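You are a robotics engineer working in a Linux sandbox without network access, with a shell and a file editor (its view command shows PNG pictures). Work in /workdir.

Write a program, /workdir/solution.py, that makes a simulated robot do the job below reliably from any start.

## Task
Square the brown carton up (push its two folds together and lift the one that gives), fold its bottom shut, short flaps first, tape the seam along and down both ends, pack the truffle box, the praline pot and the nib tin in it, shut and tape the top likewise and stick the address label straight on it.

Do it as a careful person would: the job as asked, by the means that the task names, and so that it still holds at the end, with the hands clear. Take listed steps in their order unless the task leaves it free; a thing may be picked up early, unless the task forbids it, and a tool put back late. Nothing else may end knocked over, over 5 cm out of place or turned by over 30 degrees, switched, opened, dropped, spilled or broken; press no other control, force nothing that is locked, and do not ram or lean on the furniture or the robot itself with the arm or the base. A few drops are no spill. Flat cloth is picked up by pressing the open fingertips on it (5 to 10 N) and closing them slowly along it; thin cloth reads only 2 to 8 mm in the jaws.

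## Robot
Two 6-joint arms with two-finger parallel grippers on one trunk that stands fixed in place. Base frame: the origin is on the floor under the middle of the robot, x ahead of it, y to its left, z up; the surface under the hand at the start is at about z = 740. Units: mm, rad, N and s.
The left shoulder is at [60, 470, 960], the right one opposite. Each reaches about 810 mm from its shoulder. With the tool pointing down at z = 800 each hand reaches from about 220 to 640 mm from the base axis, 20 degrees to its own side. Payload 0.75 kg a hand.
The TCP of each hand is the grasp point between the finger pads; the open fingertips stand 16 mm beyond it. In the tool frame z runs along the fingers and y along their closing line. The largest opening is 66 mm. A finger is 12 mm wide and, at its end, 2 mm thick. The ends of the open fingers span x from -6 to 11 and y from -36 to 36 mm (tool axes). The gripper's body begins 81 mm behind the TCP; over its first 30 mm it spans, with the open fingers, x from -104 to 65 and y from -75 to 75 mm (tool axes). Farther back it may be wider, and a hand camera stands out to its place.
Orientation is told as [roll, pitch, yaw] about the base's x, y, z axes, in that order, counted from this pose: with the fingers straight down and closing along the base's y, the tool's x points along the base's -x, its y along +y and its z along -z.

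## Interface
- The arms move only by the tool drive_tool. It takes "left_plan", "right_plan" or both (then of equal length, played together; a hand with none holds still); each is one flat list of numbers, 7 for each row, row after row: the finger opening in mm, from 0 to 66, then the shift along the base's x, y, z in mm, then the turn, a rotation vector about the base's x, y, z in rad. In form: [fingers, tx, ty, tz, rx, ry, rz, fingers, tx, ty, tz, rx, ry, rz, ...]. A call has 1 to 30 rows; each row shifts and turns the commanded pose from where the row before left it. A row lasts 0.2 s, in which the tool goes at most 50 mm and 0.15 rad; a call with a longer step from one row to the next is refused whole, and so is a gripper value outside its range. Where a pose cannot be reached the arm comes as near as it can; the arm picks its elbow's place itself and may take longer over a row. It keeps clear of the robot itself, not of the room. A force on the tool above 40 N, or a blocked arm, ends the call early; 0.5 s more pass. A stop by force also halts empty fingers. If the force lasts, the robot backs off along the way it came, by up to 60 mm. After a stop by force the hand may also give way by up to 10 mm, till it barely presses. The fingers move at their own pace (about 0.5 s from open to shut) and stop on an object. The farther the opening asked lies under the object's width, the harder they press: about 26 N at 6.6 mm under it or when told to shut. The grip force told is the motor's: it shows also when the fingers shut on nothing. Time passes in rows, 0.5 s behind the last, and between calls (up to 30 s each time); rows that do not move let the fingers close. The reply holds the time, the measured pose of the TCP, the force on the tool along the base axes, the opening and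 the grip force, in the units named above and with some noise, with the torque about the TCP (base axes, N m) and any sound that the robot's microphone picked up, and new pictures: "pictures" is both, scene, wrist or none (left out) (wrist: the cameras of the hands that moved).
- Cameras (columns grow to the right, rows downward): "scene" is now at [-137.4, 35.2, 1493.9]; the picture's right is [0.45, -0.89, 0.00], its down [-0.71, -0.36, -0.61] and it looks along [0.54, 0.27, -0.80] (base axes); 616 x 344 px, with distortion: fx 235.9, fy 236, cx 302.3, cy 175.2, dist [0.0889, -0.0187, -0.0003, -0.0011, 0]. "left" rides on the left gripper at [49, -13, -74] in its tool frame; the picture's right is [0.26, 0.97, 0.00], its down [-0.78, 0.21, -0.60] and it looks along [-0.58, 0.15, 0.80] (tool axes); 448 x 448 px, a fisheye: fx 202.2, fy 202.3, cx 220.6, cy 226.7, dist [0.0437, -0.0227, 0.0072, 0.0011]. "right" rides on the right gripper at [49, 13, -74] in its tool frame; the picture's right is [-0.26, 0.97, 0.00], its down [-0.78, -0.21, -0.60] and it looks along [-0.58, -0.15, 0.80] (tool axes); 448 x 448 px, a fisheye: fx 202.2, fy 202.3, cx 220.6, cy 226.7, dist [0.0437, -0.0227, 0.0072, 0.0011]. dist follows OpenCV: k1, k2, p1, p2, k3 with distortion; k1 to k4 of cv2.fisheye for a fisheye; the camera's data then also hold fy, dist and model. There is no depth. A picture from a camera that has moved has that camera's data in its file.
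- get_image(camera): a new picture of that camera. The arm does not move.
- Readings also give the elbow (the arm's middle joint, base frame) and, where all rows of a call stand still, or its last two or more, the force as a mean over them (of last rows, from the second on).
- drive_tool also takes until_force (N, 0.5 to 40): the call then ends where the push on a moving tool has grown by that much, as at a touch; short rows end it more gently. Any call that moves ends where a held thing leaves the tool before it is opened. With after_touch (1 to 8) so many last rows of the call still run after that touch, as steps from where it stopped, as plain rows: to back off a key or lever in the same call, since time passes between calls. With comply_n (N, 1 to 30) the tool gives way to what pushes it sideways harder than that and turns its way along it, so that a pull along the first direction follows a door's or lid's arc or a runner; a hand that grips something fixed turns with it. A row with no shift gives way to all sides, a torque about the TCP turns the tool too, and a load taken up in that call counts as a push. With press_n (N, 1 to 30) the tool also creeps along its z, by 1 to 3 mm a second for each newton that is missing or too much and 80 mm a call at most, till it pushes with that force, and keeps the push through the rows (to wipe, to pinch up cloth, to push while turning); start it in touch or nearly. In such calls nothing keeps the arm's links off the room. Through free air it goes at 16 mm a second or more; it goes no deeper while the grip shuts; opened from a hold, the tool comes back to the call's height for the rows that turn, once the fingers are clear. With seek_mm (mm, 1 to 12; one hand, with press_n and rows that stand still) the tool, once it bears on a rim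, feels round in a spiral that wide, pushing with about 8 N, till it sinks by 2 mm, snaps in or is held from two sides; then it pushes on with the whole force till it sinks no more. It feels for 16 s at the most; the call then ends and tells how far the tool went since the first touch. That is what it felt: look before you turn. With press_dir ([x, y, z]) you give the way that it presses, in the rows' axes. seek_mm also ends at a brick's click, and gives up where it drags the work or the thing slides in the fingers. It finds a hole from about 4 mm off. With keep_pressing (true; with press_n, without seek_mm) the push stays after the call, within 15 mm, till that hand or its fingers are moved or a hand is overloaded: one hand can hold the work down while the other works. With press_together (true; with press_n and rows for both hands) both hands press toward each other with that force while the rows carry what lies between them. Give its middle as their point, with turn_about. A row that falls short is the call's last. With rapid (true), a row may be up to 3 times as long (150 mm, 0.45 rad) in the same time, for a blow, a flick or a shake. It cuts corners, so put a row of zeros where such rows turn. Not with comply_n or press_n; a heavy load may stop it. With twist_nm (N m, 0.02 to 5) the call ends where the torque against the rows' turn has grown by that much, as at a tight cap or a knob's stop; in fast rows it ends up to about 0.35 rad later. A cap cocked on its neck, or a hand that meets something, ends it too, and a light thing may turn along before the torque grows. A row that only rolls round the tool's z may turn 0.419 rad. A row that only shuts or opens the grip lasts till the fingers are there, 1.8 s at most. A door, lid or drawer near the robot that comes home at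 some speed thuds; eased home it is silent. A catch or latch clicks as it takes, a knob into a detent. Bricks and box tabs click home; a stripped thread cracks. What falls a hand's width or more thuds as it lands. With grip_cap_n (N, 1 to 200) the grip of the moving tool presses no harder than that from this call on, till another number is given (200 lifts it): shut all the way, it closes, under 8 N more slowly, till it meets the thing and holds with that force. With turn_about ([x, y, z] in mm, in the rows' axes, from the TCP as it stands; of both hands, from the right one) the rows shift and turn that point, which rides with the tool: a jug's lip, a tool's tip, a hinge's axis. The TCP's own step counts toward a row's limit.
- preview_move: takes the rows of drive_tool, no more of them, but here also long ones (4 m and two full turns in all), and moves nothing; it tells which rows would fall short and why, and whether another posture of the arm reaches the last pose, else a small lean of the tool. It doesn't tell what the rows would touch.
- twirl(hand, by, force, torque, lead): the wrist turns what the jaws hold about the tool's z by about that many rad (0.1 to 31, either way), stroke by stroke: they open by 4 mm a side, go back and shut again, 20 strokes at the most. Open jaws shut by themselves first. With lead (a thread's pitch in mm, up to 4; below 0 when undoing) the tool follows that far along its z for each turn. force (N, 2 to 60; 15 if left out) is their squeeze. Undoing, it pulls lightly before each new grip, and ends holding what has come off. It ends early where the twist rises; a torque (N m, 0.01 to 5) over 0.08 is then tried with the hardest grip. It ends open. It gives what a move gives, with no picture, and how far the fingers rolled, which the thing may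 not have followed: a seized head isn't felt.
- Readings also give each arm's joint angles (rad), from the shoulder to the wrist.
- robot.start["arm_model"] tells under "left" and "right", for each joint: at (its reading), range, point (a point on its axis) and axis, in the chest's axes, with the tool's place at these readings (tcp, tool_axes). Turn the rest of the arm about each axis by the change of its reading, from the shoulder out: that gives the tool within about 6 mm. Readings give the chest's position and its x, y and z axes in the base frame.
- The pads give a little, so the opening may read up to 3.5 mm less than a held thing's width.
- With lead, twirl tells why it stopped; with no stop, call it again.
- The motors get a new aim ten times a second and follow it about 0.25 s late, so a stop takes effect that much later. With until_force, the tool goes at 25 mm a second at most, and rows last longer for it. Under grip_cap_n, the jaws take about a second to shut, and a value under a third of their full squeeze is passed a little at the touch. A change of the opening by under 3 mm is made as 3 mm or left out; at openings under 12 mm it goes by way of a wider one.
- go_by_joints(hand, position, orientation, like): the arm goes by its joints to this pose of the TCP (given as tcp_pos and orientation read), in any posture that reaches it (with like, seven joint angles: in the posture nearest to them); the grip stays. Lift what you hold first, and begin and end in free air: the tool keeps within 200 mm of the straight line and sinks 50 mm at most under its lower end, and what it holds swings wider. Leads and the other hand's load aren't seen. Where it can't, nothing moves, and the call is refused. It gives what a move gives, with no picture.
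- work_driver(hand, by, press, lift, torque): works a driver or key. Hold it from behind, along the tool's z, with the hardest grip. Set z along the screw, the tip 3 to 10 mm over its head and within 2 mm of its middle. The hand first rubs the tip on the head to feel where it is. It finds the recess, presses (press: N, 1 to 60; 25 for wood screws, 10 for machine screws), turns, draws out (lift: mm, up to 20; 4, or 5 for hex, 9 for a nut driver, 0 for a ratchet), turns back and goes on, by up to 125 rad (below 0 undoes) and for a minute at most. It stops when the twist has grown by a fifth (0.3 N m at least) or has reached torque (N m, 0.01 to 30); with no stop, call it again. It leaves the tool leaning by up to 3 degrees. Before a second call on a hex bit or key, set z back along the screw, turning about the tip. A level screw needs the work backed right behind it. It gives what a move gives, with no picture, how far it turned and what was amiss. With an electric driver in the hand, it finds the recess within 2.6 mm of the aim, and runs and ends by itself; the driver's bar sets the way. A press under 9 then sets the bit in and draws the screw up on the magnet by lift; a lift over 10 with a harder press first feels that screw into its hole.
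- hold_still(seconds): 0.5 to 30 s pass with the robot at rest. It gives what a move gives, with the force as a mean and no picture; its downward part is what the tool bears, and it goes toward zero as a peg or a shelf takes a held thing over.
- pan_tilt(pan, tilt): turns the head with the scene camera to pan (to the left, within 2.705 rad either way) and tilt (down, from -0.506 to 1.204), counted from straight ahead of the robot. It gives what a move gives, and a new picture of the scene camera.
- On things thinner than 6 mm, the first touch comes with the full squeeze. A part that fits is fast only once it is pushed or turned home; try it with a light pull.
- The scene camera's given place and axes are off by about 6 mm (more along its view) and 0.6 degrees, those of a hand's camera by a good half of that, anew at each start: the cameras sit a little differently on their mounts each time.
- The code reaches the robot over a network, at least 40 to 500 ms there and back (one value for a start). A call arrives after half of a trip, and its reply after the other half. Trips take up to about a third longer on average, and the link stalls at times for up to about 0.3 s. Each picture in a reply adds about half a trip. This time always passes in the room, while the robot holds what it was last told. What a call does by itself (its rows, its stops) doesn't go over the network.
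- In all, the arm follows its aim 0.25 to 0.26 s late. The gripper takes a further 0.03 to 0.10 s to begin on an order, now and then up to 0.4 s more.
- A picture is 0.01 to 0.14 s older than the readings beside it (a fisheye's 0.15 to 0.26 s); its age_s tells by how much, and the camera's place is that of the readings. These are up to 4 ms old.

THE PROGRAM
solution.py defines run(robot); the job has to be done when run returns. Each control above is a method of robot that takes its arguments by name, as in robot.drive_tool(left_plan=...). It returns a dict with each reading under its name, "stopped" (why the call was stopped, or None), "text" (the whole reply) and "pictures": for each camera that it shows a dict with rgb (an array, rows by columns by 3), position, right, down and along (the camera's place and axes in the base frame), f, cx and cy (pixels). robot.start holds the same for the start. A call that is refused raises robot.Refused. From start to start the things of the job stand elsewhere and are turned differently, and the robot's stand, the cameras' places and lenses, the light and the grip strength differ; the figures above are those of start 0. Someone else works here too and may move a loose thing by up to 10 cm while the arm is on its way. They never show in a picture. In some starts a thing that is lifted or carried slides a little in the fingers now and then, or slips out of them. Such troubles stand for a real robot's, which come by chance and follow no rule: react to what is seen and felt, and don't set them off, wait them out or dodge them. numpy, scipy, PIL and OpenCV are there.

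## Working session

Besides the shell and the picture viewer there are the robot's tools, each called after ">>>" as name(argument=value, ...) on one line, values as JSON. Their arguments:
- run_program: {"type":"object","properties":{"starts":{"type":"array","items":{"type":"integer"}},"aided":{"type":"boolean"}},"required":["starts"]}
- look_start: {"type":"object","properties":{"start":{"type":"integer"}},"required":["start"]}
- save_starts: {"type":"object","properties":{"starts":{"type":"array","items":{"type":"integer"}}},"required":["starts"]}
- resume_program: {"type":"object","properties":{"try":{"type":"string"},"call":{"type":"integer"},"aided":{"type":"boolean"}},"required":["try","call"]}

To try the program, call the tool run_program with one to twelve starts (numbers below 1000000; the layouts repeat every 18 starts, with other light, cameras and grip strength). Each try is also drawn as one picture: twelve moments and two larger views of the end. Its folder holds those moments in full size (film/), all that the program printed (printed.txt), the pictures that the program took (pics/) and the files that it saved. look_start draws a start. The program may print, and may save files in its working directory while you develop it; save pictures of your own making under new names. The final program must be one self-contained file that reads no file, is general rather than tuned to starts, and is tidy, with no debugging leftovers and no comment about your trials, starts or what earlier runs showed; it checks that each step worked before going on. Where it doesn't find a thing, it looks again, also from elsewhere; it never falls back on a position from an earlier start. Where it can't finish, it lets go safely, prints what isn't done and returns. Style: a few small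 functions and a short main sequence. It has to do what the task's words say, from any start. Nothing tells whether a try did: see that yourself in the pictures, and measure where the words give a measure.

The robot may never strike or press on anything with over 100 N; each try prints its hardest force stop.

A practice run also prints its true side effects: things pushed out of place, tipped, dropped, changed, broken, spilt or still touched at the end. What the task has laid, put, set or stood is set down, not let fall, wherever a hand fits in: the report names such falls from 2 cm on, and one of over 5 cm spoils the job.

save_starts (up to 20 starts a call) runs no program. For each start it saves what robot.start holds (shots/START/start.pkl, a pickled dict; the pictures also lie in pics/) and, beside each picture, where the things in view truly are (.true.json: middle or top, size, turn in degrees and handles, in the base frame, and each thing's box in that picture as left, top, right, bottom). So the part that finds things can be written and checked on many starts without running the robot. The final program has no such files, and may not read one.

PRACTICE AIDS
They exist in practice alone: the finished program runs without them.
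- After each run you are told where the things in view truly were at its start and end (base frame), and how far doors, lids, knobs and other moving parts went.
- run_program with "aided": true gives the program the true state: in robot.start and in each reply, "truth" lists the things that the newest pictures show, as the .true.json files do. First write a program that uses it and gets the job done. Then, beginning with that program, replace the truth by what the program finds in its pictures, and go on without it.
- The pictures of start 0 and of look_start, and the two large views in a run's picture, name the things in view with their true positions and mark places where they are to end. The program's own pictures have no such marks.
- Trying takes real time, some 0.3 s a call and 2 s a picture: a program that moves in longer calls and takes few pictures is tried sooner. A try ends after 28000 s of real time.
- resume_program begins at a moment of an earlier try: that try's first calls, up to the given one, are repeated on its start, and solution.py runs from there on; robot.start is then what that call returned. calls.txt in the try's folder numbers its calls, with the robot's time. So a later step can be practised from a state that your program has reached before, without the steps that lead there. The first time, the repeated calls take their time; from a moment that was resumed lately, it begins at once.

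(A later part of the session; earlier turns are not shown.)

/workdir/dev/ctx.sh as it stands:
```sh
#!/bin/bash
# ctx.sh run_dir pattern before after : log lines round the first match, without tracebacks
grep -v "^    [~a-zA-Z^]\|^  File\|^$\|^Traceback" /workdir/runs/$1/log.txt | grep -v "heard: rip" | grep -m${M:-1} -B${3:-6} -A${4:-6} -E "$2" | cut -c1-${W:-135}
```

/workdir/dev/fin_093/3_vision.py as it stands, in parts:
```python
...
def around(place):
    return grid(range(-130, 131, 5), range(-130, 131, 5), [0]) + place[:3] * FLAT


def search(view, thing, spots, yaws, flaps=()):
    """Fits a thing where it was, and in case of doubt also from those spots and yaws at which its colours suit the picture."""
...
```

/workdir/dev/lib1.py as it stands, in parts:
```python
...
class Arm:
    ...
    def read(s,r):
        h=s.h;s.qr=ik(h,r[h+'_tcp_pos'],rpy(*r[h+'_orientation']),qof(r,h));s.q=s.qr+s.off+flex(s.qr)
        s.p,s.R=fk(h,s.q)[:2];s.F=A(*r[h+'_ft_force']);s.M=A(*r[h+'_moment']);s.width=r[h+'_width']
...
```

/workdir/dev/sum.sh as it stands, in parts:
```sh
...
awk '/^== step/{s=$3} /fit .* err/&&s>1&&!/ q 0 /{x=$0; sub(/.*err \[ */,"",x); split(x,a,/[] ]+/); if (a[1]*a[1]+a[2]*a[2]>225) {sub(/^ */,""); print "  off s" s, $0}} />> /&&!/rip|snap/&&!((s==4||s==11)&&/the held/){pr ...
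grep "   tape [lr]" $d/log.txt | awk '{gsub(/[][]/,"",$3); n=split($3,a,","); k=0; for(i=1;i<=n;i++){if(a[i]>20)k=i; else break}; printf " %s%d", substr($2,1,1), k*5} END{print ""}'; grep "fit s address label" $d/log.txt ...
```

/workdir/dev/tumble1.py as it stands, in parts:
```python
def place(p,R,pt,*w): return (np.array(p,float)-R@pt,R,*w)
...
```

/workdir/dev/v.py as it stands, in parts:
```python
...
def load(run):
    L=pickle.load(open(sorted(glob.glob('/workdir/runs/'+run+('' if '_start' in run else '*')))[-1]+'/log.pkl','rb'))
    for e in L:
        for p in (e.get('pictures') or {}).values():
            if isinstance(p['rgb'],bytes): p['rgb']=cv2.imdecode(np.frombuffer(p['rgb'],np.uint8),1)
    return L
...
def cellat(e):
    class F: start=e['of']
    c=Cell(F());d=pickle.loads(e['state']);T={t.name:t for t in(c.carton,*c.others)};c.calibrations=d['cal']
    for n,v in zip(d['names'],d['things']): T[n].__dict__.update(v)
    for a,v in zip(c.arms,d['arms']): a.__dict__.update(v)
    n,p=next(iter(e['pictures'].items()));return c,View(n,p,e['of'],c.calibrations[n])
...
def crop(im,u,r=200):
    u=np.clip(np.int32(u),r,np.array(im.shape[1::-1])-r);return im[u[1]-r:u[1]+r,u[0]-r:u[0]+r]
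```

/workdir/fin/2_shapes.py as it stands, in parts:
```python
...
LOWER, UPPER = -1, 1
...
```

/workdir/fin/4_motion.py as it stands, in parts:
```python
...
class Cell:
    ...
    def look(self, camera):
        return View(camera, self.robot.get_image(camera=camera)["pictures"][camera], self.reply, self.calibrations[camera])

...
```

```bash
cd /workdir && W=150 bash dev/ctx.sh 100_start122 "== step 11" 6 62; ls runs/100_start122 runs/100_start122/pics | tail -40 | tr '\n' ' '
```

```text
443 set_down<stow R[346,-155,816] e[-1,0,-1] F[-1,0,1] w53.0 
444 set_down<stow R[347,-154,811] e[-1,0,1] F[0,0,2] w53.0 
445 set_down<stow R[347,-154,810] e[-1,0,0] F[1,0,2] w66.0 
446 set_down<stow R[348,-153,1007] e[0,1,2] F[-1,0,-3] w66.0 
447 travel<is_packed R[347,-153,1008] e[0,1,3] F[0,1,-2] w66.0 
449 travel<park R[318,-431,1067] e[-2,-1,7] F[4,0,4] w66.0 
== step 11 folding the top call 449 cpu 28
450 travel<come_to L[316,-34,983] e[1,-1,3] F[-2,5,0] w60.0 
451 travel<come_to L[303,-39,908] e[0,-2,3] F[-1,3,2] w60.0 
452 travel<come_to R[480,-288,904] e[-3,1,-1] F[-9,0,1] w60.0 
  453 fit s carton [393,-165,125,89] q 99 err [-7.  -2.1  0.6 -0.2] z790
454 fold_short_flaps<fold_top L[311,-49,900] e[0,0,0] F[-3,5,2] w60.0 R[476,-279,898] e[0,1,-2] F[12,0,-4] w60.0 
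455 fold_short_flaps<fold_top L[321,-66,900] e[-1,-1,0] F[-3,7,2] w60.0 R[466,-269,899] e[1,-4,-2] F[12,0,-4] w60.0 
456 fold_short_flaps<fold_top L[334,-82,900] e[-1,-1,2] F[-5,8,5] w60.0 R[457,-258,899] e[5,-10,1] F[12,-2,-2] w60.0 
457 fold_short_flaps<fold_top L[344,-96,892] e[-1,-1,6] F[-4,9,5] w60.0 R[445,-237,888] e[3,-3,2] F[9,-2,-1] w60.2 
458 fold_short_flaps<fold_top L[350,-103,875] e[1,-3,6] F[-3,4,7] w60.0 R[437,-226,871] e[-1,4,2] F[1,-4,6] w59.5 
459 fold_short_flaps<fold_top L[355,-99,852] e[6,1,2] F[0,-1,7] w60.0 R[433,-220,850] e[-5,10,1] F[2,0,6] w60.0 
461 fold_short_flaps<fold_top L[352,-93,866] e[3,7,-11] F[1,-1,-3] w60.0 R[435,-227,874] e[-3,2,-3] F[0,1,-3] w60.0 
462 fold_short_flaps<fold_top L[334,-76,887] e[0,4,-11] F[4,-9,-3] w60.0 R[450,-249,894] e[-3,0,-4] F[0,0,-4] w60.0 
463 fold_short_flaps<fold_top L[321,-58,900] e[1,4,-10] F[3,-7,-3] w60.0 R[464,-268,908] e[-3,0,-2] F[-8,0,1] w60.0 
464 fold_top<go L[346,-30,910] e[0,6,-10] F[4,-9,-3] w0.0 
465 travel<come_to R[446,-242,915] e[-2,1,0] F[1,0,3] w57.0 
  466 fit s carton [393,-164,125,89] q 99 err [-7.9 -1.7  0.5  0.2] z790
467 crease<fold_top R[447,-238,851] e[-1,3,1] F[-1,1,5] w57.2 
468 crease<fold_top R[448,-242,824] e[0,-1,1] F[1,1,6] w57.0 
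469 crease<fold_top R[446,-240,823] e[1,-2,0] F[-1,-1,5] w50.0 
   >> stopped in row 4 (right hand): the held thing left the tool; the commanded pose is now the measured one
470 crease<fold_top R[448,-243,822] e[-4,5,-1] F[-2,0,2] w22.5 
471 crease<fold_top R[453,-244,825] e[1,4,2] F[-5,-1,0] w23.0 
473 crease<fold_top R[452,-240,826] e[6,-1,3] F[7,4,-2] w54.0 
474 crease<fold_top R[451,-238,927] e[5,1,7] F[1,1,-4] w54.0 
475 travel<come_to R[278,-186,925] e[8,2,10] F[2,-1,2] w0.0 
  476 fit s carton [394,-162,127,90] q 98 err [-7.8 -1.6  1.1  1.2] z790
477 fold_top<go R[286,-180,917] e[2,0,3] F[-4,-2,0] w0.0 
478 fold_top<go L[362,-61,869] e[-1,1,-10] F[-4,5,2] w0.0 
479 fold_top<go L[368,-69,865] e[-1,0,-3] F[-4,8,3] w0.0 
480 fold_top<go L[371,-72,855] e[-1,0,-3] F[-4,8,6] w0.0 
481 fold_top<go L[373,-74,850] e[1,0,-1] F[-2,6,6] w0.0 
482 fold_top<go L[371,-71,849] e[1,0,3] F[2,-3,17] w0.0 
483 bear_down<fold_top L[373,-67,849] e[2,5,1] F[1,-2,19] w0.0 
484 push_long_flaps<fold_top R[297,-172,915] e[1,-1,1] F[-5,-4,1] w0.0 
485 push_long_flaps<fold_top R[304,-166,911] e[1,-1,0] F[-8,-7,4] w0.0 
486 push_long_flaps<fold_top R[309,-161,908] e[0,-1,0] F[-9,-10,4] w0.0 
487 push_long_flaps<fold_top R[314,-157,902] e[-1,-2,-2] F[-9,-9,4] w0.0 
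488 push_long_flaps<fold_top R[320,-153,896] e[-2,-1,-3] F[-11,-9,7] w0.0 
489 push_long_flaps<fold_top R[325,-149,891] e[-1,-1,-2] F[-10,-10,6] w0.0 
490 push_long_flaps<fold_top R[329,-146,884] e[-1,-1,-2] F[-10,-10,4] w0.0 
491 push_long_flaps<fold_top R[331,-144,877] e[-2,-1,-2] F[-10,-11,5] w0.0 
492 push_long_flaps<fold_top R[334,-141,868] e[-1,0,-3] F[-9,-8,5] w0.0 
493 push_long_flaps<fold_top R[334,-140,860] e[-2,0,-4] F[-10,-8,5] w0.0 
494 push_long_flaps<fold_top R[336,-139,856] e[-1,1,-1] F[-8,-8,5] w0.0 
495 fold_top<go R[378,-183,854] e[-2,-1,-3] F[-9,-5,2] w0.0 
496 fold_top<go R[379,-185,845] e[-1,-4,-7] F[-3,-1,2] w0.0 
497 bear_down<fold_top R[376,-195,829] e[-3,-9,-16] F[-1,0,2] w0.0 
498 fold_top<go L[361,-51,862] e[4,0,1] F[4,-8,-2] w0.0 
499 fold_top<go L[322,-5,913] e[2,-1,2] F[3,-7,-4] w0.0 
500 travel<come_to L[463,-64,916] e[-1,3,2] F[-9,7,2] w0.0 
  501 fit s carton [434,-111,135,89] q 98 err [-8.2 -1.1  0.  -0.2] z790
502 travel<come_to L[489,-6,912] e[1,0,-2] F[-2,1,2] w0.0 
  503 fit s carton [434,-111,135,89] q 96 err [-7.9 -1.   0.3  0.2] z790
504 fold_top<go L[475,-19,911] e[-1,0,-3] F[9,-8,-3] w0.0 
505 push_long_flaps<fold_top L[459,-34,911] e[-8,-5,-3] F[6,-5,-4] w0.0 
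506 push_long_flaps<fold_top L[459,-35,911] e[-2,-1,0] F[10,-3,0] w0.0 
507 push_long_flaps<fold_top L[459,-36,909] e[4,4,1] F[2,8,1] w0.0 
508 push_long_flaps<fold_top L[459,-38,907] e[10,8,3] F[4,7,5] w0.0 
509 push_long_flaps<fold_top L[461,-39,900] e[16,12,1] F[6,7,5] w0.0 
510 push_long_flaps<fold_top L[461,-40,895] e[21,15,2] F[6,9,6] w0.0 
511 push_long_flaps<fold_top L[462,-41,888] e[25,17,2] F[7,9,7] w0.0 
512 push_long_flaps<fold_top L[463,-42,878] e[29,19,-1] F[5,14,6] w0.0 
450_left.json 450_left.png 452_left.json 452_left.png 461_scene.json 461_scene.png 463_right.json 463_right.png 465_right.json 465_right.png 470_right.json 470_right.png 471_scene.json 471_scene.png 474_right.json 474_right.png 485_right.json 485_right.png 491_scene.json 491_scene.png 504_scene.json 504_scene.png 514_scene.json 514_scene.png 539_scene.json 539_scene.png 541_scene.json 541_scene.png 556_scene.json 556_scene.png 559_scene.json 559_scene.png 570_scene.json 570_scene.png 573_scene.json 573_scene.png 584_scene.json 584_scene.png 587_scene.json 587_scene.png 
```

```bash
cd /workdir && for s in 120 121 122 123 124 125 126 127 128 129 130 131; do echo $s $(awk '/== step 11/{f=1} f' runs/100_start$s/log.txt | grep -m2 "bear_down" | cut -d' ' -f3-6) $(awk '/== step 11/{f=1} f' runs/100_start$s/log.txt | grep -m4 "fit s carton" | sed 's/.*carton//; s/ q.*//' | tr '\n' ' '); done; cat dev/mont.py; python3 dev/mont.py /tmp/a.png 2 1.5 runs/100_start122/pics/461_scene.png runs/100_start122/pics/471_scene.png runs/100_start122/pics/491_scene.png runs/100_start122/pics/504_scene.png; ls runs/100_start122/pics | awk -F_ '$1>425 && $1<510' | grep png | tr '\n' ' '; sed -n '449,503p' runs/100_start122/calls.txt | cut -c1-60 | awk 'NR%6==0'
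```

```text
120 L[372,-64,850] e[0,5,1] F[1,-4,19] w0.0 R[373,-186,856] e[-2,-4,0] F[2,0,18] w0.0 [392,-166,125,88] [393,-165,125,89] [390,-161,125,89] [390,-162,124,90]
121 L[376,-66,848] e[1,2,0] F[0,0,24] w0.0 R[383,-188,857] e[-1,-5,0] F[1,1,20] w0.0 [394,-162,125,88] [395,-162,125,88] [396,-160,126,87] [398,-163,126,88]
122 L[373,-67,849] e[2,5,1] F[1,-2,19] w0.0 R[376,-195,829] e[-3,-9,-16] F[-1,0,2] w0.0 [393,-165,125,89] [393,-164,125,89] [394,-162,127,90] [434,-111,135,89]
123
124 L[378,-60,847] e[4,5,0] F[1,-3,22] w0.0 R[382,-186,857] e[0,-4,0] F[1,1,18] w0.0 [393,-165,125,89] [393,-164,125,89] [393,-161,126,88] [394,-162,126,88]
125 L[372,-66,849] e[2,4,1] F[1,-1,22] w0.0 R[376,-188,856] e[-2,-4,0] F[1,0,20] w0.0 [391,-166,125,88] [391,-166,125,89] [390,-162,126,89] [392,-163,125,90]
126 L[375,-62,847] e[1,5,0] F[1,-1,22] w0.0 R[380,-187,856] e[1,-6,0] F[3,1,18] w0.0 [394,-165,124,88] [394,-165,125,89] [391,-160,124,89] [392,-161,124,90]
127 L[374,-64,847] e[2,5,0] F[0,2,25] w0.0 R[371,-180,857] e[-2,-3,0] F[0,1,18] w0.0 [390,-166,125,88] [390,-166,125,89] [389,-160,126,91] [391,-162,124,89]
128 L[374,-64,850] e[2,3,0] F[2,-2,23] w0.0 R[373,-181,856] e[-2,-4,0] F[0,0,20] w0.0 [393,-165,125,88] [393,-164,125,90] [390,-158,125,90] [390,-156,124,92]
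129 L[376,-68,847] e[1,3,0] F[0,-1,24] w0.0 R[379,-189,856] e[-1,-5,0] F[2,1,16] w0.0 [396,-165,125,90] [396,-164,125,90] [394,-165,125,90] [394,-164,125,91]
130 L[373,-60,850] e[1,6,1] F[0,-1,20] w0.0 R[380,-188,857] e[-2,-3,0] F[0,0,21] w0.0 [394,-166,125,88] [394,-165,125,87] [392,-161,126,86] [394,-165,126,88]
131 L[376,-61,850] e[0,5,1] F[0,-2,20] w0.0 R[379,-179,857] e[-1,-4,0] F[0,0,19] w0.0 [395,-162,125,88] [395,-162,124,89] [395,-157,125,91] [397,-158,123,92]
import sys,cv2,numpy as np
# mont.py out cols scale files...
out,cols,sc=sys.argv[1],int(sys.argv[2]),float(sys.argv[3])
ims=[]
for f in sys.argv[4:]:
    im=cv2.imread(f); im=cv2.resize(im,None,fx=sc,fy=sc,interpolation=cv2.INTER_CUBIC if sc>1 else cv2.INTER_AREA)
    cv2.putText(im,f.split('/')[-1][:-4],(3,14),0,0.5,(0,255,255),1); ims.append(im)
H=max(i.shape[0] for i in ims);W=max(i.shape[1] for i in ims)
ims=[cv2.copyMakeBorder(i,0,H-i.shape[0],0,W-i.shape[1],0) for i in ims]
while len(ims)%cols: ims.append(np.zeros_like(ims[0]))
cv2.imwrite(out,np.vstack([np.hstack(ims[i:i+cols]) for i in range(0,len(ims),cols)]))
427_right.png 438_right.png 440_scene.png 441_scene.png 443_left.png 445_left.png 450_left.png 452_left.png 461_scene.png 463_right.png 465_right.png 470_right.png 471_scene.png 474_right.png 485_right.png 491_scene.png 504_scene.png 454 940.2 s drive_tool
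460 953.0 s hold_still
466 963.7 s get_image
472 978.9 s hold_still
478 992.5 s drive_tool
484 1001.8 s drive_tool
490 1009.0 s drive_tool
496 1018.3 s drive_tool
502 1031.1 s drive_tool
```

```bash
cd /workdir && cat > dev/pic.py <<'E'
import sys,pickle,cv2,numpy as np
# pic.py RUN out scale crop(x0,y0,x1,y1|-) calls...
L=pickle.load(open('runs/%s/log.pkl'%sys.argv[1],'rb'));sc=float(sys.argv[3]);ims=[]
for n in map(int,sys.argv[5:]):
    for e in L:
        if e.get('n')==n:
            for c,p in e['pictures'].items():
                im=cv2.imdecode(np.frombuffer(p['rgb'],np.uint8),1)[...,::-1]
                if sys.argv[4]!='-' and c=='scene': a=list(map(int,sys.argv[4].split(',')));im=im[a[1]:a[3],a[0]:a[2]]
                k=sc if c=='scene' else 1
                im=cv2.resize(im,None,fx=k,fy=k,interpolation=cv2.INTER_CUBIC);cv2.putText(im,'%d %s'%(n,c),(3,14),0,.5,(0,255,255),1);ims.append(im)
H=max(i.shape[0] for i in ims);W=max(i.shape[1] for i in ims);ims=[cv2.copyMakeBorder(i,0,H-i.shape[0],0,W-i.shape[1],0) for i in ims];cols=min(3,len(ims))
while len(ims)%cols: ims.append(np.zeros_like(ims[0]))
cv2.imwrite(sys.argv[2],np.vstack([np.hstack(ims[i:i+cols]) for i in range(0,len(ims),cols)]))
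E
python3 dev/pic.py 100_start122 /tmp/a.png 3 270,60,440,210 453 476 501; W=170 bash dev/ctx.sh 100_start122 "^512 " 0 40
```

```text
512 push_long_flaps<fold_top L[463,-42,878] e[29,19,-1] F[5,14,6] w0.0 
   >> stopped in row 3 (left hand): the arm was blocked; the commanded pose is now the measured one
513 push_long_flaps<fold_top L[463,-43,877] e[31,21,5] F[0,2,2] w0.0 
<run_path>.Trouble: stopped in row 3 (left hand): the arm was blocked; the commanded pose is now the measured one
514 manages<stand_back R[377,-202,826] e[2,-2,1] F[-1,-1,1] w30.0 
515 travel<park R[323,-481,1073] e[3,-1,13] F[0,0,-3] w30.0 
516 manages<stand_back L[473,-36,880] e[2,-1,3] F[-1,2,-2] w30.0 
517 travel<park L[320,477,1081] e[0,-3,21] F[5,0,2] w30.0 
  518 fit s carton [433,-129,152,90] q 94 err [-8.4 -1.7  0.5  0.4] z790
  518 fit s carton [433,-129,152,90] q 86 err [-7.7 -1.8  0.3  0.3] z790
  518 fit s carton [433,-129,152,90] q 91 err [-8.5 -1.6  0.6  0.3] z790
  518 fit s carton [433,-129,152,89] q 89 err [-7.8 -2.1  0.6 -0.6] z790
  518 fit s carton [434,-129,152,89] q 68 err [-7.3 -1.7  0.1 -0.3] z790
  518 fit s carton [433,-128,152,89] q 78 err [-7.7 -1.4  0.2 -0. ] z790
== step 11 folding the top call 518 cpu 34
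519 travel<come_to R[371,-221,924] e[6,0,10] F[-5,-2,0] w0.0 
520 travel<come_to L[457,-18,932] e[2,-5,18] F[-3,3,2] w0.0 
  521 fit s carton [433,-129,152,89] q 95 err [-8.5 -1.8  0.1 -0.1] z790
522 fold_long_flaps<fold_top L[452,-23,922] e[1,-1,8] F[-2,3,1] w0.0 R[371,-212,917] e[2,1,3] F[-5,-1,1] w0.0 
523 fold_long_flaps<fold_top L[446,-29,914] e[0,2,0] F[-5,5,2] w0.0 R[374,-204,915] e[1,1,1] F[-4,-2,2] w0.0 
524 push_long_flaps<fold_long_flaps L[443,-40,914] e[3,0,0] F[-4,8,1] w0.0 R[379,-195,914] e[-1,0,0] F[-6,-5,2] w0.0 
525 push_long_flaps<fold_long_flaps L[447,-39,913] e[11,9,2] F[-2,15,4] w0.0 R[384,-192,912] e[1,-5,0] F[-13,-14,6] w0.0 
526 push_long_flaps<fold_long_flaps L[458,-37,914] e[26,18,5] F[0,20,8] w0.0 R[388,-185,909] e[1,-5,1] F[-19,-20,12] w0.0 
   >> stopped in row 3 (left hand): the arm was blocked; the commanded pose is now the measured one
527 push_long_flaps<fold_long_flaps L[468,-36,913] e[39,26,9] F[-2,2,0] w0.0 R[393,-184,903] e[3,-11,-1] F[1,0,-1] w0.0 
<run_path>.Trouble: stopped in row 3 (left hand): the arm was blocked; the commanded pose is now the measured one
528 manages<stand_back R[394,-185,904] e[0,0,0] F[-5,-4,-3] w29.5 
529 travel<park R[320,-528,1074] e[0,2,14] F[6,-2,1] w30.0 
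530 manages<stand_back L[469,-38,919] e[-1,-4,5] F[-5,4,-3] w30.0 
531 travel<park L[321,528,1084] e[1,-2,24] F[4,1,1] w30.0 
  532 fit s carton [480,-91,163,89] q 95 
  532 fit s carton [482,-91,163,89] q 86 
  532 fit s carton [481,-91,163,89] q 89 
  532 fit s carton [481,-91,163,88] q 90 
  532 fit s carton [482,-90,163,89] q 72 
  532 fit s carton [481,-90,163,89] q 82 
== step 11 folding the top call 532 cpu 40
533 travel<come_to R[433,-194,922] e[1,1,7] F[-2,-1,2] w0.0 
534 travel<come_to L[481,20,933] e[2,-7,19] F[-2,2,3] w0.0 
  535 fit s carton [481,-91,162,88] q 95 err [-9.  -2.1  0.1 -0.9] z790
536 fold_long_flaps<fold_top L[477,17,920] e[0,-1,5] F[-5,5,2] w0.0 R[435,-185,916] e[0,1,2] F[-7,-3,0] w0.0 
```

View /tmp/a.png

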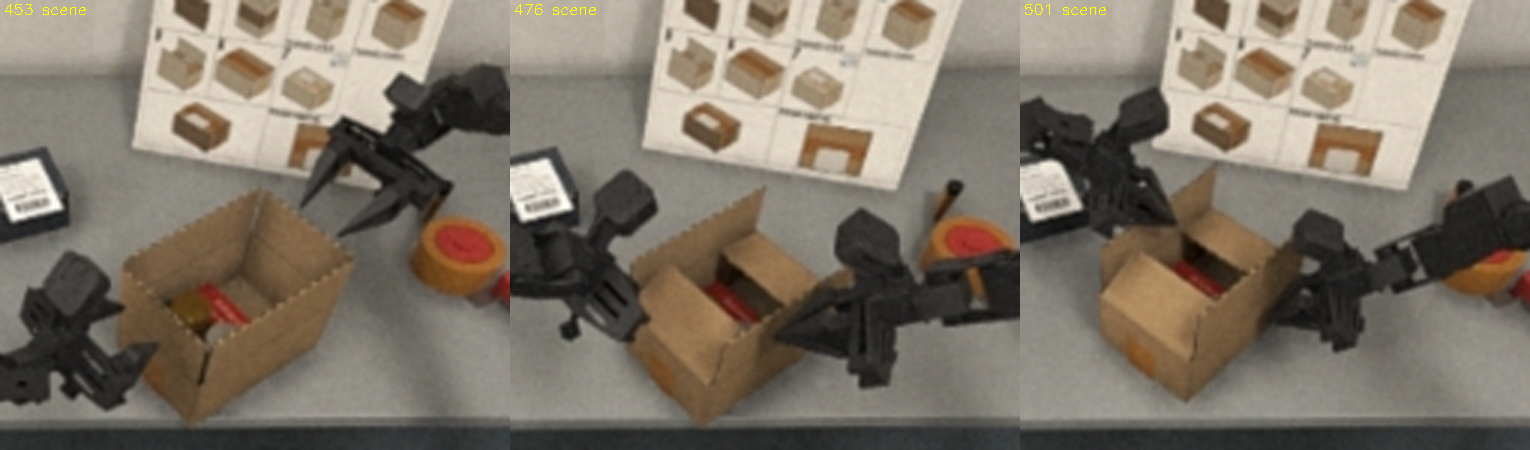

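```bash
cd /workdir && cat > dev/topflaps.py <<'E'
import sys,pickle,numpy as np,re
for r in sys.argv[1:]:
    L=pickle.load(open('runs/%s/log.pkl'%r,'rb'));on=False;o=[];F=[]
    for e in L:
        if 'step' in e: on=e['step']==11;continue
        if on and e['call']=='get_image' and len(o)<4:
            o.append(' '.join('%s%.0f'%(t['name'].split()[2][0],t['now']) for t in sorted(e['truth'],key=lambda t:t['name']) if 'top flap' in t['name']))
        if on and e['tag'].startswith('push_long') and len(F)<11: F.append(int(np.hypot(*e['right_ft_force'][:2])))
    print(r[-3:],' | '.join(o[2:]),F)
E
python3 dev/topflaps.py 100_start12{0,1,2,4,5,6,7,8,9} 100_start13{0,1}; W=150 bash dev/ctx.sh 100_start125 "^[0-9]* bear_down" 5 18 | cut -d' ' -f3-
```

```text
120 b1 f1 l56 r88 | b90 f1 l90 r91 [5, 9, 10, 9, 8, 6, 5, 4, 0, 1, 0]
121 b0 f1 l51 r86 | b90 f1 l90 r91 [5, 10, 10, 9, 7, 6, 4, 3, 1, 1, 2]
122 b0 f1 l52 r81 | b3 f1 l59 r81 [6, 10, 13, 13, 14, 14, 14, 14, 11, 12, 11]
124 b-0 f0 l50 r87 | b90 f0 l90 r91 [7, 10, 10, 8, 8, 7, 5, 4, 2, 1, 3]
125 b0 f1 l54 r86 | b90 f1 l90 r91 [7, 9, 11, 9, 8, 5, 3, 3, 2, 0, 1]
126 b0 f0 l51 r87 | b90 f0 l90 r91 [6, 8, 9, 9, 8, 6, 4, 3, 2, 1, 1]
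127 b0 f0 l52 r87 | b90 f0 l90 r90 [6, 9, 10, 9, 9, 5, 4, 3, 1, 0, 1]
128 b0 f0 l54 r88 | b90 f0 l90 r91 [7, 10, 10, 10, 9, 8, 6, 3, 2, 1, 0]
129 b1 f-0 l52 r88 | b90 f-0 l90 r91 [7, 10, 10, 9, 8, 6, 4, 2, 1, 0, 2]
130 b0 f1 l52 r87 | b90 f1 l90 r90 [7, 9, 10, 10, 8, 6, 3, 5, 2, 2, 2]
131 b1 f0 l52 r87 | b90 f0 l90 r91 [8, 9, 8, 10, 8, 6, 5, 2, 1, 0, 2]
L[360,-60,870] e[0,0,-9] F[-4,6,1] w0.0 
L[366,-66,863] e[-1,2,-5] F[-4,8,4] w0.0 
L[369,-69,854] e[-1,2,-4] F[-4,7,6] w0.0 
L[370,-72,849] e[0,1,-2] F[-2,6,6] w0.0 
L[370,-70,849] e[2,0,3] F[3,-6,19] w0.0 
L[372,-66,849] e[2,4,1] F[1,-1,22] w0.0 
R[294,-170,913] e[1,0,0] F[-6,-4,2] w0.0 
R[300,-165,912] e[0,0,1] F[-8,-6,1] w0.0 
R[307,-160,909] e[1,0,0] F[-10,-5,4] w0.0 
R[314,-155,905] e[1,0,1] F[-9,-5,4] w0.0 
R[320,-151,900] e[1,0,1] F[-7,-5,6] w0.0 
R[325,-147,895] e[2,1,2] F[-5,-2,8] w0.0 
R[329,-145,887] e[2,0,1] F[-4,-2,8] w0.0 
R[332,-143,879] e[1,-1,0] F[-3,-1,9] w0.0 
R[334,-142,871] e[1,-1,-1] F[-2,0,9] w0.0 
R[336,-141,863] e[1,-1,-1] F[1,0,9] w0.0 
R[335,-140,856] e[0,0,0] F[0,-1,10] w0.0 
R[375,-182,856] e[-3,1,0] F[-4,-1,11] w0.0 
R[378,-183,856] e[1,-1,4] F[-4,-1,22] w0.0 
R[376,-188,856] e[-2,-4,0] F[1,0,20] w0.0 
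L[358,-51,862] e[2,-1,1] F[3,-7,-4] w0.0 
L[322,-3,914] e[1,-2,4] F[3,-6,-4] w0.0 
L[459,-67,913] e[-2,-1,-1] F[-10,8,1] w0.0 
492 fit s carton [392,-163,125,90] q 100 err [0.9 1.8 0.8 1.7] z790
```

```bash
cd /workdir && for s in 120 121 122 124 125 126 127 128 129 130 131; do echo $s $(awk '/== step 11/{f=1} f' runs/100_start$s/log.txt | awk '/crease</{c++} c>=3 && c<=6' | grep -m4 "crease\|>>" | sed 's/.*crease<fold_top//; s/.*>>.*/STOP/' | tr '\n' ' '); done; python3 - <<'E'
import pickle
for s in range(120,132):
    L=pickle.load(open('/workdir/runs/100_start%d/log.pkl'%s,'rb'));on=False;o=[]
    for e in L:
        if 'step' in e: on=e['step']==4;continue
        if on and e['call']=='get_image':
            o.append(' '.join('%s%.0f'%(t['name'].split()[2][0],t['now']) for t in sorted(e['truth'],key=lambda t:t['name']) if 'bottom flap' in t['name']))
    print(s,o[-2:])
E
```

```text
120 R[445,-242,822] e[1,-2,-1] F[3,2,4] w49.9 R[447,-246,821] e[-4,4,-2] F[-6,-2,0] w21.4 R[445,-242,821] e[0,0,-2] F[5,2,-1] w54.2 R[443,-242,919] e[-2,0,-1] F[0,1,-4] w54.2
121 R[446,-240,823] e[0,-2,0] F[-2,-2,4] w50.0 STOP R[448,-242,821] e[-6,5,-2] F[-1,1,2] w23.4 R[454,-244,824] e[1,3,1] F[-5,-1,-2] w21.6
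122 R[446,-240,823] e[1,-2,0] F[-1,-1,5] w50.0 STOP R[448,-243,822] e[-4,5,-1] F[-2,0,2] w22.5 R[453,-244,825] e[1,4,2] F[-5,-1,0] w23.0
124 R[444,-241,822] e[0,-1,-1] F[2,1,2] w50.2 STOP R[446,-244,822] e[-5,5,-1] F[0,-1,1] w21.4 R[450,-245,825] e[-1,4,2] F[-3,-1,-1] w21.1
125 R[444,-243,822] e[1,-2,-1] F[1,0,3] w49.9 STOP R[446,-246,822] e[-4,4,-1] F[-1,0,1] w22.0 R[449,-247,824] e[0,4,1] F[-2,1,-2] w21.7
126 R[446,-242,822] e[1,-2,-1] F[3,1,4] w50.0 R[448,-244,822] e[-4,6,-1] F[-6,0,2] w23.2 R[446,-242,820] e[0,-1,-3] F[4,2,0] w54.1 R[444,-242,917] e[-2,0,-3] F[2,1,-4] w54.0
127 R[443,-242,823] e[1,-1,0] F[4,1,4] w50.0 STOP R[445,-247,822] e[-3,4,-1] F[-2,-1,2] w21.6 R[447,-247,823] e[-2,4,0] F[-4,-1,-3] w22.0
128 R[446,-239,823] e[1,-1,0] F[-4,-2,4] w50.2 R[449,-243,821] e[-4,5,-2] F[-8,-2,5] w22.4 R[446,-241,819] e[-1,-1,-4] F[6,4,1] w54.3 R[444,-240,916] e[-3,0,-4] F[1,0,-4] w54.3
129 R[448,-240,819] e[0,-1,-4] F[5,2,2] w49.9 R[449,-248,819] e[-5,1,-4] F[-6,-2,-1] w23.1 R[447,-242,820] e[-2,-1,-3] F[6,4,0] w54.0 R[447,-241,920] e[-2,-1,0] F[0,-1,-4] w54.0
130 R[445,-241,822] e[0,-1,-1] F[3,2,4] w50.0 STOP R[447,-244,822] e[-5,5,-1] F[-2,0,1] w21.3 R[451,-245,824] e[-1,4,1] F[-4,0,-2] w21.3
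131 R[447,-238,823] e[1,-1,0] F[1,1,4] w50.0 STOP R[449,-241,822] e[-4,6,-1] F[-2,0,0] w21.7 R[452,-243,824] e[-1,4,1] F[-5,-1,-4] w21.7
120 ['b0 f1 l87 r89', 'b53 f53 l89 r89']
121 ['b0 f1 l88 r92', 'b52 f52 l89 r89']
122 ['b0 f0 l83 r96', 'b52 f52 l88 r89']
123 ['b-1 f-0 l86 r92', 'b53 f52 l89 r89']
124 ['b0 f1 l88 r87', 'b52 f52 l89 r89']
125 ['b-0 f1 l88 r92', 'b53 f53 l89 r89']
126 ['b0 f0 l88 r92', 'b52 f52 l89 r89']
127 ['b-0 f0 l87 r90', 'b52 f52 l89 r89']
128 ['b0 f0 l86 r87', 'b53 f52 l89 r89']
129 ['b-1 f0 l88 r92', 'b52 f52 l89 r89']
130 ['b-1 f-0 l89 r93', 'b53 f52 l89 r89']
131 ['b0 f0 l87 r90', 'b53 f53 l89 r90']
```

```bash
cd /workdir && cat fin/2_shapes.py | sed -n 1,125p
```

```text
# ---------------------------------------------------------------- the things, as sets of convex solids

CORNERS = grid((-1, 1), (-1, 1), (-1, 1))
WALLS = ("left", "right", "near", "far")
LOWER, UPPER = -1, 1


def block(middle, *halves):
    return middle + CORNERS @ np.array(halves, float)


def ring(middle, radius):
    return middle + np.array([level(azimuth) for azimuth in range(0, 360, 15)]) * radius


def drum(middle, radius, half_height):
    return np.vstack([ring(middle + Z * z, radius) for z in (-half_height, half_height)])


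OUTWARDS = np.vstack([ring(0 * Z, 1), Z])


class Thing:
    """A rigid thing at `place` (x, y, yaw). It is found by its patches of colour, then by the outline of its parts.

    The patches of a round thing are given as seen along x."""
    plausible = True

    def __init__(self, name, colour, patches, yaws, parts, other_parts=()):
        self.name, self.colour, self.patches, self.yaws = name, colour, patches, yaws
        self.parts, self.bulk = parts, [*parts, *other_parts]
        self.size, self.round = self.bulk[-1].max(0), len(yaws) == 1
        self.place, self.spread = np.zeros(3), vec(15, 15, 0 if self.round else 10)

    def at(self, points):
        return points @ yawed(self.place[2]).T + vec(*self.place[:2], TABLE)

    def solids(self):
        return [self.at(part) for part in self.parts]


def distance(thing, points):
    """How near any of the points comes to a thing, from the side or from above."""
    reach = (points - vec(*thing.place[:2], TABLE)) @ yawed(thing.place[2]) @ OUTWARDS.T
    return min((reach - (part @ OUTWARDS.T).max(0)).max(1).min() for part in thing.bulk)


def truffle_box():
    patches = {"red": grid(range(-60, 61, 15), (-18, 0, 18), (10, 34))}
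    return Thing("truffle box", "red", patches, range(-90, 90, 15), [block(Z * 17, X * 65, Y * 22.5, Z * 17)])


def praline_pot():
    patches = {"gold": ring(Z * 62, 21), "amber": ring(Z * 25, 17), "bare": ring(Z * 33, 55)}
    return Thing("praline pot", "gold", patches, [0], [drum(Z * 61.3, 25.2, 5.7)], [drum(Z * 33.5, 27, 33.5)])


def nib_tin():
    patches = {"teal": np.vstack([ring(Z * z, 27)[8:17] for z in (4, 53)]), "bare": ring(Z * 33, 55)}
    return Thing("nib tin", None, patches, [0], [np.vstack([ring(0 * Z, 26), drum(Z * 66.5, 27, 5.5)])])


ON_SIDE = frame(X, Y)


def toppled(good):
    """The same thing after it has fallen over, with its top towards its yaw."""
    def laid(points):
        return (points - Z * good.size[2] / 2) @ ON_SIDE.T + Z * good.size[0]

    patches = {colour: points if colour == "bare" else laid(points) for colour, points in good.patches.items()}
    return Thing(good.name, None if good.round else good.colour, patches, range(0, 360, 15), [laid(good.bulk[-1])])


def address_label(height=75):
    border = np.vstack([grid(range(-20, 81, 20), (-49, 49), [height]), grid([72], range(-40, 41, 20), [height])])
    patches = {"white": grid(range(-45, 46, 15), (-31, 31), [height]), "dark": border}
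    sheet, feeder = block(Z * height, X * 57, Y * 38, Z * 0.2), block(vec(27, 0, 37), X * 60, Y * 60, Z * 37)
    return Thing("address label", "white", patches, range(-60, 61, 10), [sheet], [feeder])


GUN_ROLL, GUN_ROLLER, GUN_GRIP = vec(35, 7.5, 29), vec(141.5, -51, 29), vec(-41, -17, 25)


def tape_gun():
    patches = {"red": np.vstack([grid(range(-145, -30, 10), [-17], [40]), ring(GUN_ROLL + Z * 27, 22)[::2]]),
               "orange": ring(GUN_ROLL + Z * 24, 47)}
    parts = [drum(GUN_ROLL, 55, 24), block(vec(-90, -17, 29), X * 63.5, Y * 11, Z * 16)]
    return Thing("tape gun", "amber", patches, range(-180, 180, 6), parts, [block(vec(110, -30, 29), X * 45, Y * 35, Z * 29)])


def upturned_gun():
    """The gun as it lies on its hub, with its steel plate over most of the roll."""
    roll = vec(35, -7.5, 54)
    patches = {"red": grid(range(-145, -30, 10), [17], [33]), "steel": ring(roll + Y * 12, 15), "amber": ring(roll, 47)[15:22]}
    handle, head = block(vec(-90, 17, 21), vec(63.5, 0, 4), Y * 9.5, Z * 13), block(vec(65, 0, 29), X * 90, Y * 65, Z * 29)
    return Thing("tape gun", "red", patches, range(-180, 180, 6), [handle], [head])


class Carton:
    """`place` is x, y, yaw and the corners' angle. While it lies, its near wall is the roof and its lower end faces the robot."""
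    name, colour, round = "carton", "card", False

    def __init__(self):
        self.place, self.spread, self.standing = vec(0, 0, 0, 2), vec(15, 15, 5, 0), False
        self.flaps = {(wall, end): np.zeros(1) for wall in WALLS for end in (LOWER, UPPER)}

    @property
    def pose(self):
        x, y, yaw, corner = self.place
        along = level(yaw)
        if not self.standing:
            return vec(x, y, TABLE + 4 + 75 * np.sin(rad(corner))), np.c_[along, Z, np.cross(along, Z)]
        return vec(x, y, TABLE + (50 if self.flaps["far", LOWER] > 45 else 124)), yawed(yaw)

    @property
    def yaws(self):
        return range(60, 200, 5) if self.standing else range(50, 141, 5)

    @property
    def plausible(self):
        return not self.standing or abs(self.place[3] - 90) < 16

    @property
    def rim(self):
```

```bash
cd /workdir; for s in 120 122 124 127; do echo $s $(awk '/== step 4/{f=1} f' runs/100_start$s/log.txt | grep -m16 "crease<\|>>" | sed 's/.*crease<fold_bottom//; s/.*>>.*/STOP/' | grep "w2\|STOP"| tr '\n' ' '); done
```

```text
120 R[331,-86,895] e[3,-4,-2] F[-4,-7,2] w22.6 R[457,-240,896] e[-3,5,-1] F[-6,-2,3] w20.3 STOP STOP STOP STOP
122 STOP R[332,-84,897] e[1,-3,0] F[-2,0,2] w22.8 R[332,-81,897] e[1,0,0] F[-1,-1,-2] w21.5 STOP R[459,-238,895] e[-3,1,-2] F[0,-1,0] w21.0 R[462,-237,899] e[1,2,2] F[-4,-3,-3] w21.0
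124 STOP R[334,-90,896] e[4,-5,-1] F[-2,-3,1] w21.8 R[332,-82,901] e[1,2,4] F[-1,-2,0] w21.8 STOP R[456,-237,896] e[-4,5,-1] F[-4,-1,1] w21.4 R[464,-241,901] e[3,0,4] F[-6,-3,-2] w21.9
127 R[328,-83,895] e[0,-3,-2] F[-4,-6,0] w22.7 STOP R[447,-235,895] e[-4,5,-2] F[-1,-1,1] w22.0 R[454,-239,901] e[3,1,4] F[-6,-3,-3] w22.0 STOP STOP
```

```bash
cd /workdir && cat dev/v.py; sed -n 125,203p fin/2_shapes.py; grep -n "^def fit" -A22 fin/3_vision.py; grep -n "^def search" -A16 fin/3_vision.py
```

```text
# offline access to the final modules
import glob,pickle,sys,os,time
for f in sorted(glob.glob('/workdir/fin/[0-9]*.py')): exec(compile(open(f).read(),f,'exec'))
np.set_printoptions(precision=2,suppress=True,linewidth=180)
def load(run):
    L=pickle.load(open(sorted(glob.glob('/workdir/runs/'+run+('' if '_start' in run else '*')))[-1]+'/log.pkl','rb'))
    for e in L:
        for p in (e.get('pictures') or {}).values():
            if isinstance(p['rgb'],bytes): p['rgb']=cv2.imdecode(np.frombuffer(p['rgb'],np.uint8),1)
    return L
def truths(L):
    T={}
    for r in L:
        for t in r.get('truth') or []: T[t['name']]=t
    return T
def newcal(): return {n:np.zeros(17) for n in('left','right','scene')}
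def draw(view,thing,reach=3,k=2):
    im=cv2.resize(view.picture['rgb'][:,:,::-1],None,fx=k,fy=k,interpolation=cv2.INTER_CUBIC);S=thing.solids();m,n=outline(view,S)
    for u in view.project(between(np.vstack(S),m)): cv2.circle(im,tuple(np.int32((u+.5)*k)),1,(255,0,0),-1)
    for u in match(view,thing,reach)[1]: cv2.circle(im,tuple(np.int32((u+.5)*k)),1,(0,255,0),-1)
    return im
def mont(ims,n=3,S=440,f='/tmp/m.png'):
    ims=[cv2.resize(i,(S,int(S*ims[0].shape[0]/ims[0].shape[1])),interpolation=cv2.INTER_AREA) for i in ims]
    while len(ims)%n: ims.append(ims[0]*0)
    cv2.imwrite(f,np.vstack([np.hstack(ims[i:i+n]) for i in range(0,len(ims),n)]))

def flatview(run):
    L=load(run);T=truths(L);t=T['brown carton left wall'];b=T['brown carton back wall']
    yaw=np.mean([heading(vec(*T['brown carton %s top flap'%n]['handles'][0])-T['brown carton %s bottom flap'%n]['pivot'])+90 for n in('left','back','front')])
    c=(vec(*t['centre'])+b['centre'])/2-level(yaw)*17.5
    C=Carton();C.place[:3]=c[0],c[1],yaw;cal=newcal()
    V=[View(n,p,r['of'],cal[n]) for r in L if 'of' in r for n,p in r['pictures'].items()]
    S=[View('scene',r['pictures']['scene'],r,cal['scene']) for r in L[1:] if 'scene' in (r.get('pictures') or {})]
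    return C,cal,V,S
def shot(s):
    import json
    r=pickle.load(open('/workdir/shots/%d/start.pkl'%s,'rb'));T={}
    for f in glob.glob('/workdir/shots/%d/pics/*.true.json'%s):
        d=json.load(open(f))
        for t in (d if isinstance(d,list) else d['things']): T[t['name']]=t
    return r,T
def cellat(e):
    class F: start=e['of']
    c=Cell(F());d=pickle.loads(e['state']);T={t.name:t for t in(c.carton,*c.others)};c.calibrations=d['cal']
    for n,v in zip(d['names'],d['things']): T[n].__dict__.update(v)
    for a,v in zip(c.arms,d['arms']): a.__dict__.update(v)
    n,p=next(iter(e['pictures'].items()));return c,View(n,p,e['of'],c.calibrations[n])
def shots(run,*ns):
    return [cellat(e) for e in load(run) if e.get('call')=='get_image' and (not ns or e['n'] in ns)]
def dots(v,P,k=2,im=None,col=(255,0,0)):
    if im is None: im=cv2.resize(v.picture['rgb'][:,:,::-1],None,fx=k,fy=k,interpolation=cv2.INTER_CUBIC)
    for u in v.project(np.array(P)): cv2.circle(im,tuple(np.int32((u+.5)*k)),2,col,-1)
    return im
def crop(im,u,r=200):
    u=np.clip(np.int32(u),r,np.array(im.shape[1::-1])-r);return im[u[1]-r:u[1]+r,u[0]-r:u[0]+r]
    def rim(self):
        """The height above which a hand passes over the open flaps."""
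        return self.pose[0][2] + 148

    @property
    def bulk(self):
        height = self.top()[2] - TABLE + 74 * (self.flaps["far", UPPER][0] < 70)
        return [block(Z * height / 2, X * 114, Y * 79, Z * height / 2)]

    def top(self, along=0, far=0, up=0):
        """A point counted from the middle of the shut top; the seam runs towards the left wall."""
        p, R = self.pose
        return p + R @ vec(along, -far, 50 + up)

    def fold(self, walls, angle):
        for wall in walls:
            self.flaps[wall, UPPER][0] = angle

    def wall(self, name):
        """Middle, outward normal, direction of the flaps' creases and half length."""
        p, R = self.pose
        across = R @ level(180 - self.place[3])
        sign = 1 if name in ("left", "near") else -1
        if name in HANDS:
            out = np.cross(across, R[:, 2]) * sign
            return p + R[:, 0] * 110 * sign + out * 2, out, across, 75
        return p + (across * 75 + R[:, 1] * 2) * sign, R[:, 1] * sign, R[:, 0], 110

    def flap(self, name, angle, end=UPPER):
        """A flap's pivot, and its direction and outward normal when it is folded by `angle` degrees."""
        middle, out, _, _ = self.wall(name)
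        axis, cos, sin = self.pose[1][:, 2] * end, np.cos(rad(angle)), np.sin(rad(angle))
        return middle + axis * (44 if name in HANDS else 48), axis * cos - out * sin, axis * sin + out * cos

    def solids(self):
        solids = []
        for name in WALLS:
            middle, out, crease, half = self.wall(name)
            solids.append(block(middle, crease * (half + 1), out * 1.5, np.cross(out, crease) * 47.5))
            for end in (LOWER, UPPER):
                pivot, span, normal = self.flap(name, self.flaps[name, end][0], end)
                solids.append(block(pivot + span * 38, crease * (half - 2.4), span * 38, normal * 1.5))
        return solids

    @property
    def patches(self):
        points = np.vstack([solid[[0, 3, 4, 7]] * 0.9 + solid.mean(0) * 0.1 for solid in self.solids()])
        return {"card": (points - vec(*self.place[:2], TABLE)) @ yawed(self.place[2])}


class Held:
    """A thing in a hand. In the thing's axes the TCP is at `grip` and the tool's axes are R; `slip` is what has changed since."""

    def __init__(self, arm, thing, grip, R, opening):
        self.arm, self.thing, self.grip, self.R, self.opening = arm, thing, grip, R, opening
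        self.colour, self.parts = thing.colour, thing.parts
        self.slip, self.spread, self.slack = np.zeros(6), vec(0.015, 0.08, 0.06, 5, 1, 4), vec(0.1, 0.1, 0.1, 8, 8, 8)

    def in_tool(self, points):
        return (points - self.grip - self.slip[3:]) @ turn(-self.slip[:3]) @ self.R

    def at(self, points):
        return self.arm.pose.p + self.in_tool(points) @ self.arm.pose.R.T

    def solids(self):
        return [self.at(part) for part in self.parts]

    def aim(self, point, spot, R):
        """The hand's pose that brings a point of the thing to a spot, with the thing's axes at R."""
        R = R @ turn(-self.slip[:3]) @ self.R
        return Aim(spot - R @ self.in_tool(point), R)

    def over(self, place, height=0):
        return self.aim(0 * Z, vec(*place[:2], TABLE + height), yawed(place[2]))

    def ease(self, place, things=(), heights=(0,)):
        return min(self.arm.ease(self.over(place, height)._replace(opening=self.opening), things) for height in heights)


168:def fit(view, thing, flaps=()):
169-    """Fits a thing's place and the angles of the named upper flaps, and returns the share of its outline that is seen there."""
170-    angles = [thing.flaps[name, UPPER] for name in flaps]
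171-    reaches = ([8, 5] if thing.colour else []) if view.name == "scene" else [24, 12, 5] if thing.colour else [12, 5]
172-    for _ in range(3):
173-        before = thing.place.copy()
174-        unknowns = [(thing.place, before, thing.spread)] + [(angle, angle.copy(), [15]) for angle in angles]
175-        share, = adjust([view], thing, unknowns, reaches + [3, 2, 2])
176-        if norm((thing.place - before)[:3]) < 8:
177-            break
178-    return share * (thing.plausible and colour_score(view, thing) > 0.1)
179-
180-
181-def around(place):
182-    return grid(range(-130, 131, 5), range(-130, 131, 5), [0]) + place[:3] * FLAT
183-
184-
185-def search(view, thing, spots, yaws, flaps=()):
186-    """Fits a thing where it was, and in case of doubt also from those spots and yaws at which its colours suit the picture."""
187-    starts = dict.fromkeys(deepcopy(thing) for _ in yaws)
188-    share = fit(view, thing, flaps)
189-    if share > 0.9:
190-        return share
185:def search(view, thing, spots, yaws, flaps=()):
186-    """Fits a thing where it was, and in case of doubt also from those spots and yaws at which its colours suit the picture."""
187-    starts = dict.fromkeys(deepcopy(thing) for _ in yaws)
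188-    share = fit(view, thing, flaps)
189-    if share > 0.9:
190-        return share
191-    for guess, yaw in zip(starts, yaws):
192-        guess.place[:3] = 0, 0, yaw
193-        scores = colour_score(view, guess, spots)
194-        guess.place[:2], starts[guess] = spots[scores.argmax(), :2], scores.max()
195-    likely = [guess for guess, score in starts.items() if score >= 0.85 * max(starts.values())]
196-    merits = {guess: fit(view, guess, flaps) + colour_score(view, guess) for guess in likely}
197-    best = max(merits, key=merits.get)
198-    if merits[best] < share + colour_score(view, thing) + 0.1:
199-        return share
200-    thing.place[:] = best.place
201-    for name in flaps:
```

```bash
cd /workdir && cat > /tmp/t.py <<'E'
exec(open('/workdir/dev/v.py').read())
for s in (120,121,122,124,125,126,127,128,129,130,131):
    L=load('100_start%d'%s);st=None;o=[];n=0
    for e in L:
        if 'step' in e: st=e['step'];n=0;continue
        if st==11 and e['call']=='get_image':
            n+=1
            if n in(3,4):
                c,v=cellat(e);T={t['name'].split()[2]:t['now'] for t in e['truth'] if 'top flap' in t['name']}
                fl=['right'] if n==3 else ['near']
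                q=search(v,c.carton,around(c.carton.place),c.carton.place[2]+np.arange(-40,41,5),fl)
                o.append('%s %.1f (%.1f) q%.2f'%(fl[0],c.carton.flaps[fl[0],UPPER][0],T['right' if n==3 else 'back'],q))
    print(s,o)
E
python3 /tmp/t.py
```

```text
120 ['right 85.5 (88.2) q0.97', 'near 88.0 (90.4) q0.99']
121 ['right 86.5 (86.5) q0.97', 'near 88.0 (90.4) q0.98']
122 ['right 86.9 (81.1) q0.98', 'near 89.8 (3.3) q0.99']
124 ['right 86.7 (86.7) q0.97', 'near 88.0 (90.4) q1.00']
125 ['right 87.0 (86.2) q0.98', 'near 88.0 (90.3) q1.00']
126 ['right 85.9 (86.6) q0.98', 'near 88.0 (90.4) q1.00']
127 ['right 87.3 (86.7) q0.97', 'near 88.0 (90.3) q1.01']
128 ['right 86.0 (87.6) q0.98', 'near 88.0 (90.4) q0.98']
129 ['right 86.7 (88.4) q1.00', 'near 88.0 (90.4) q0.99']
130 ['right 86.6 (87.1) q0.91', 'near 88.0 (90.3) q0.98']
131 ['right 86.4 (86.6) q0.94', 'near 88.0 (90.3) q0.99']
```

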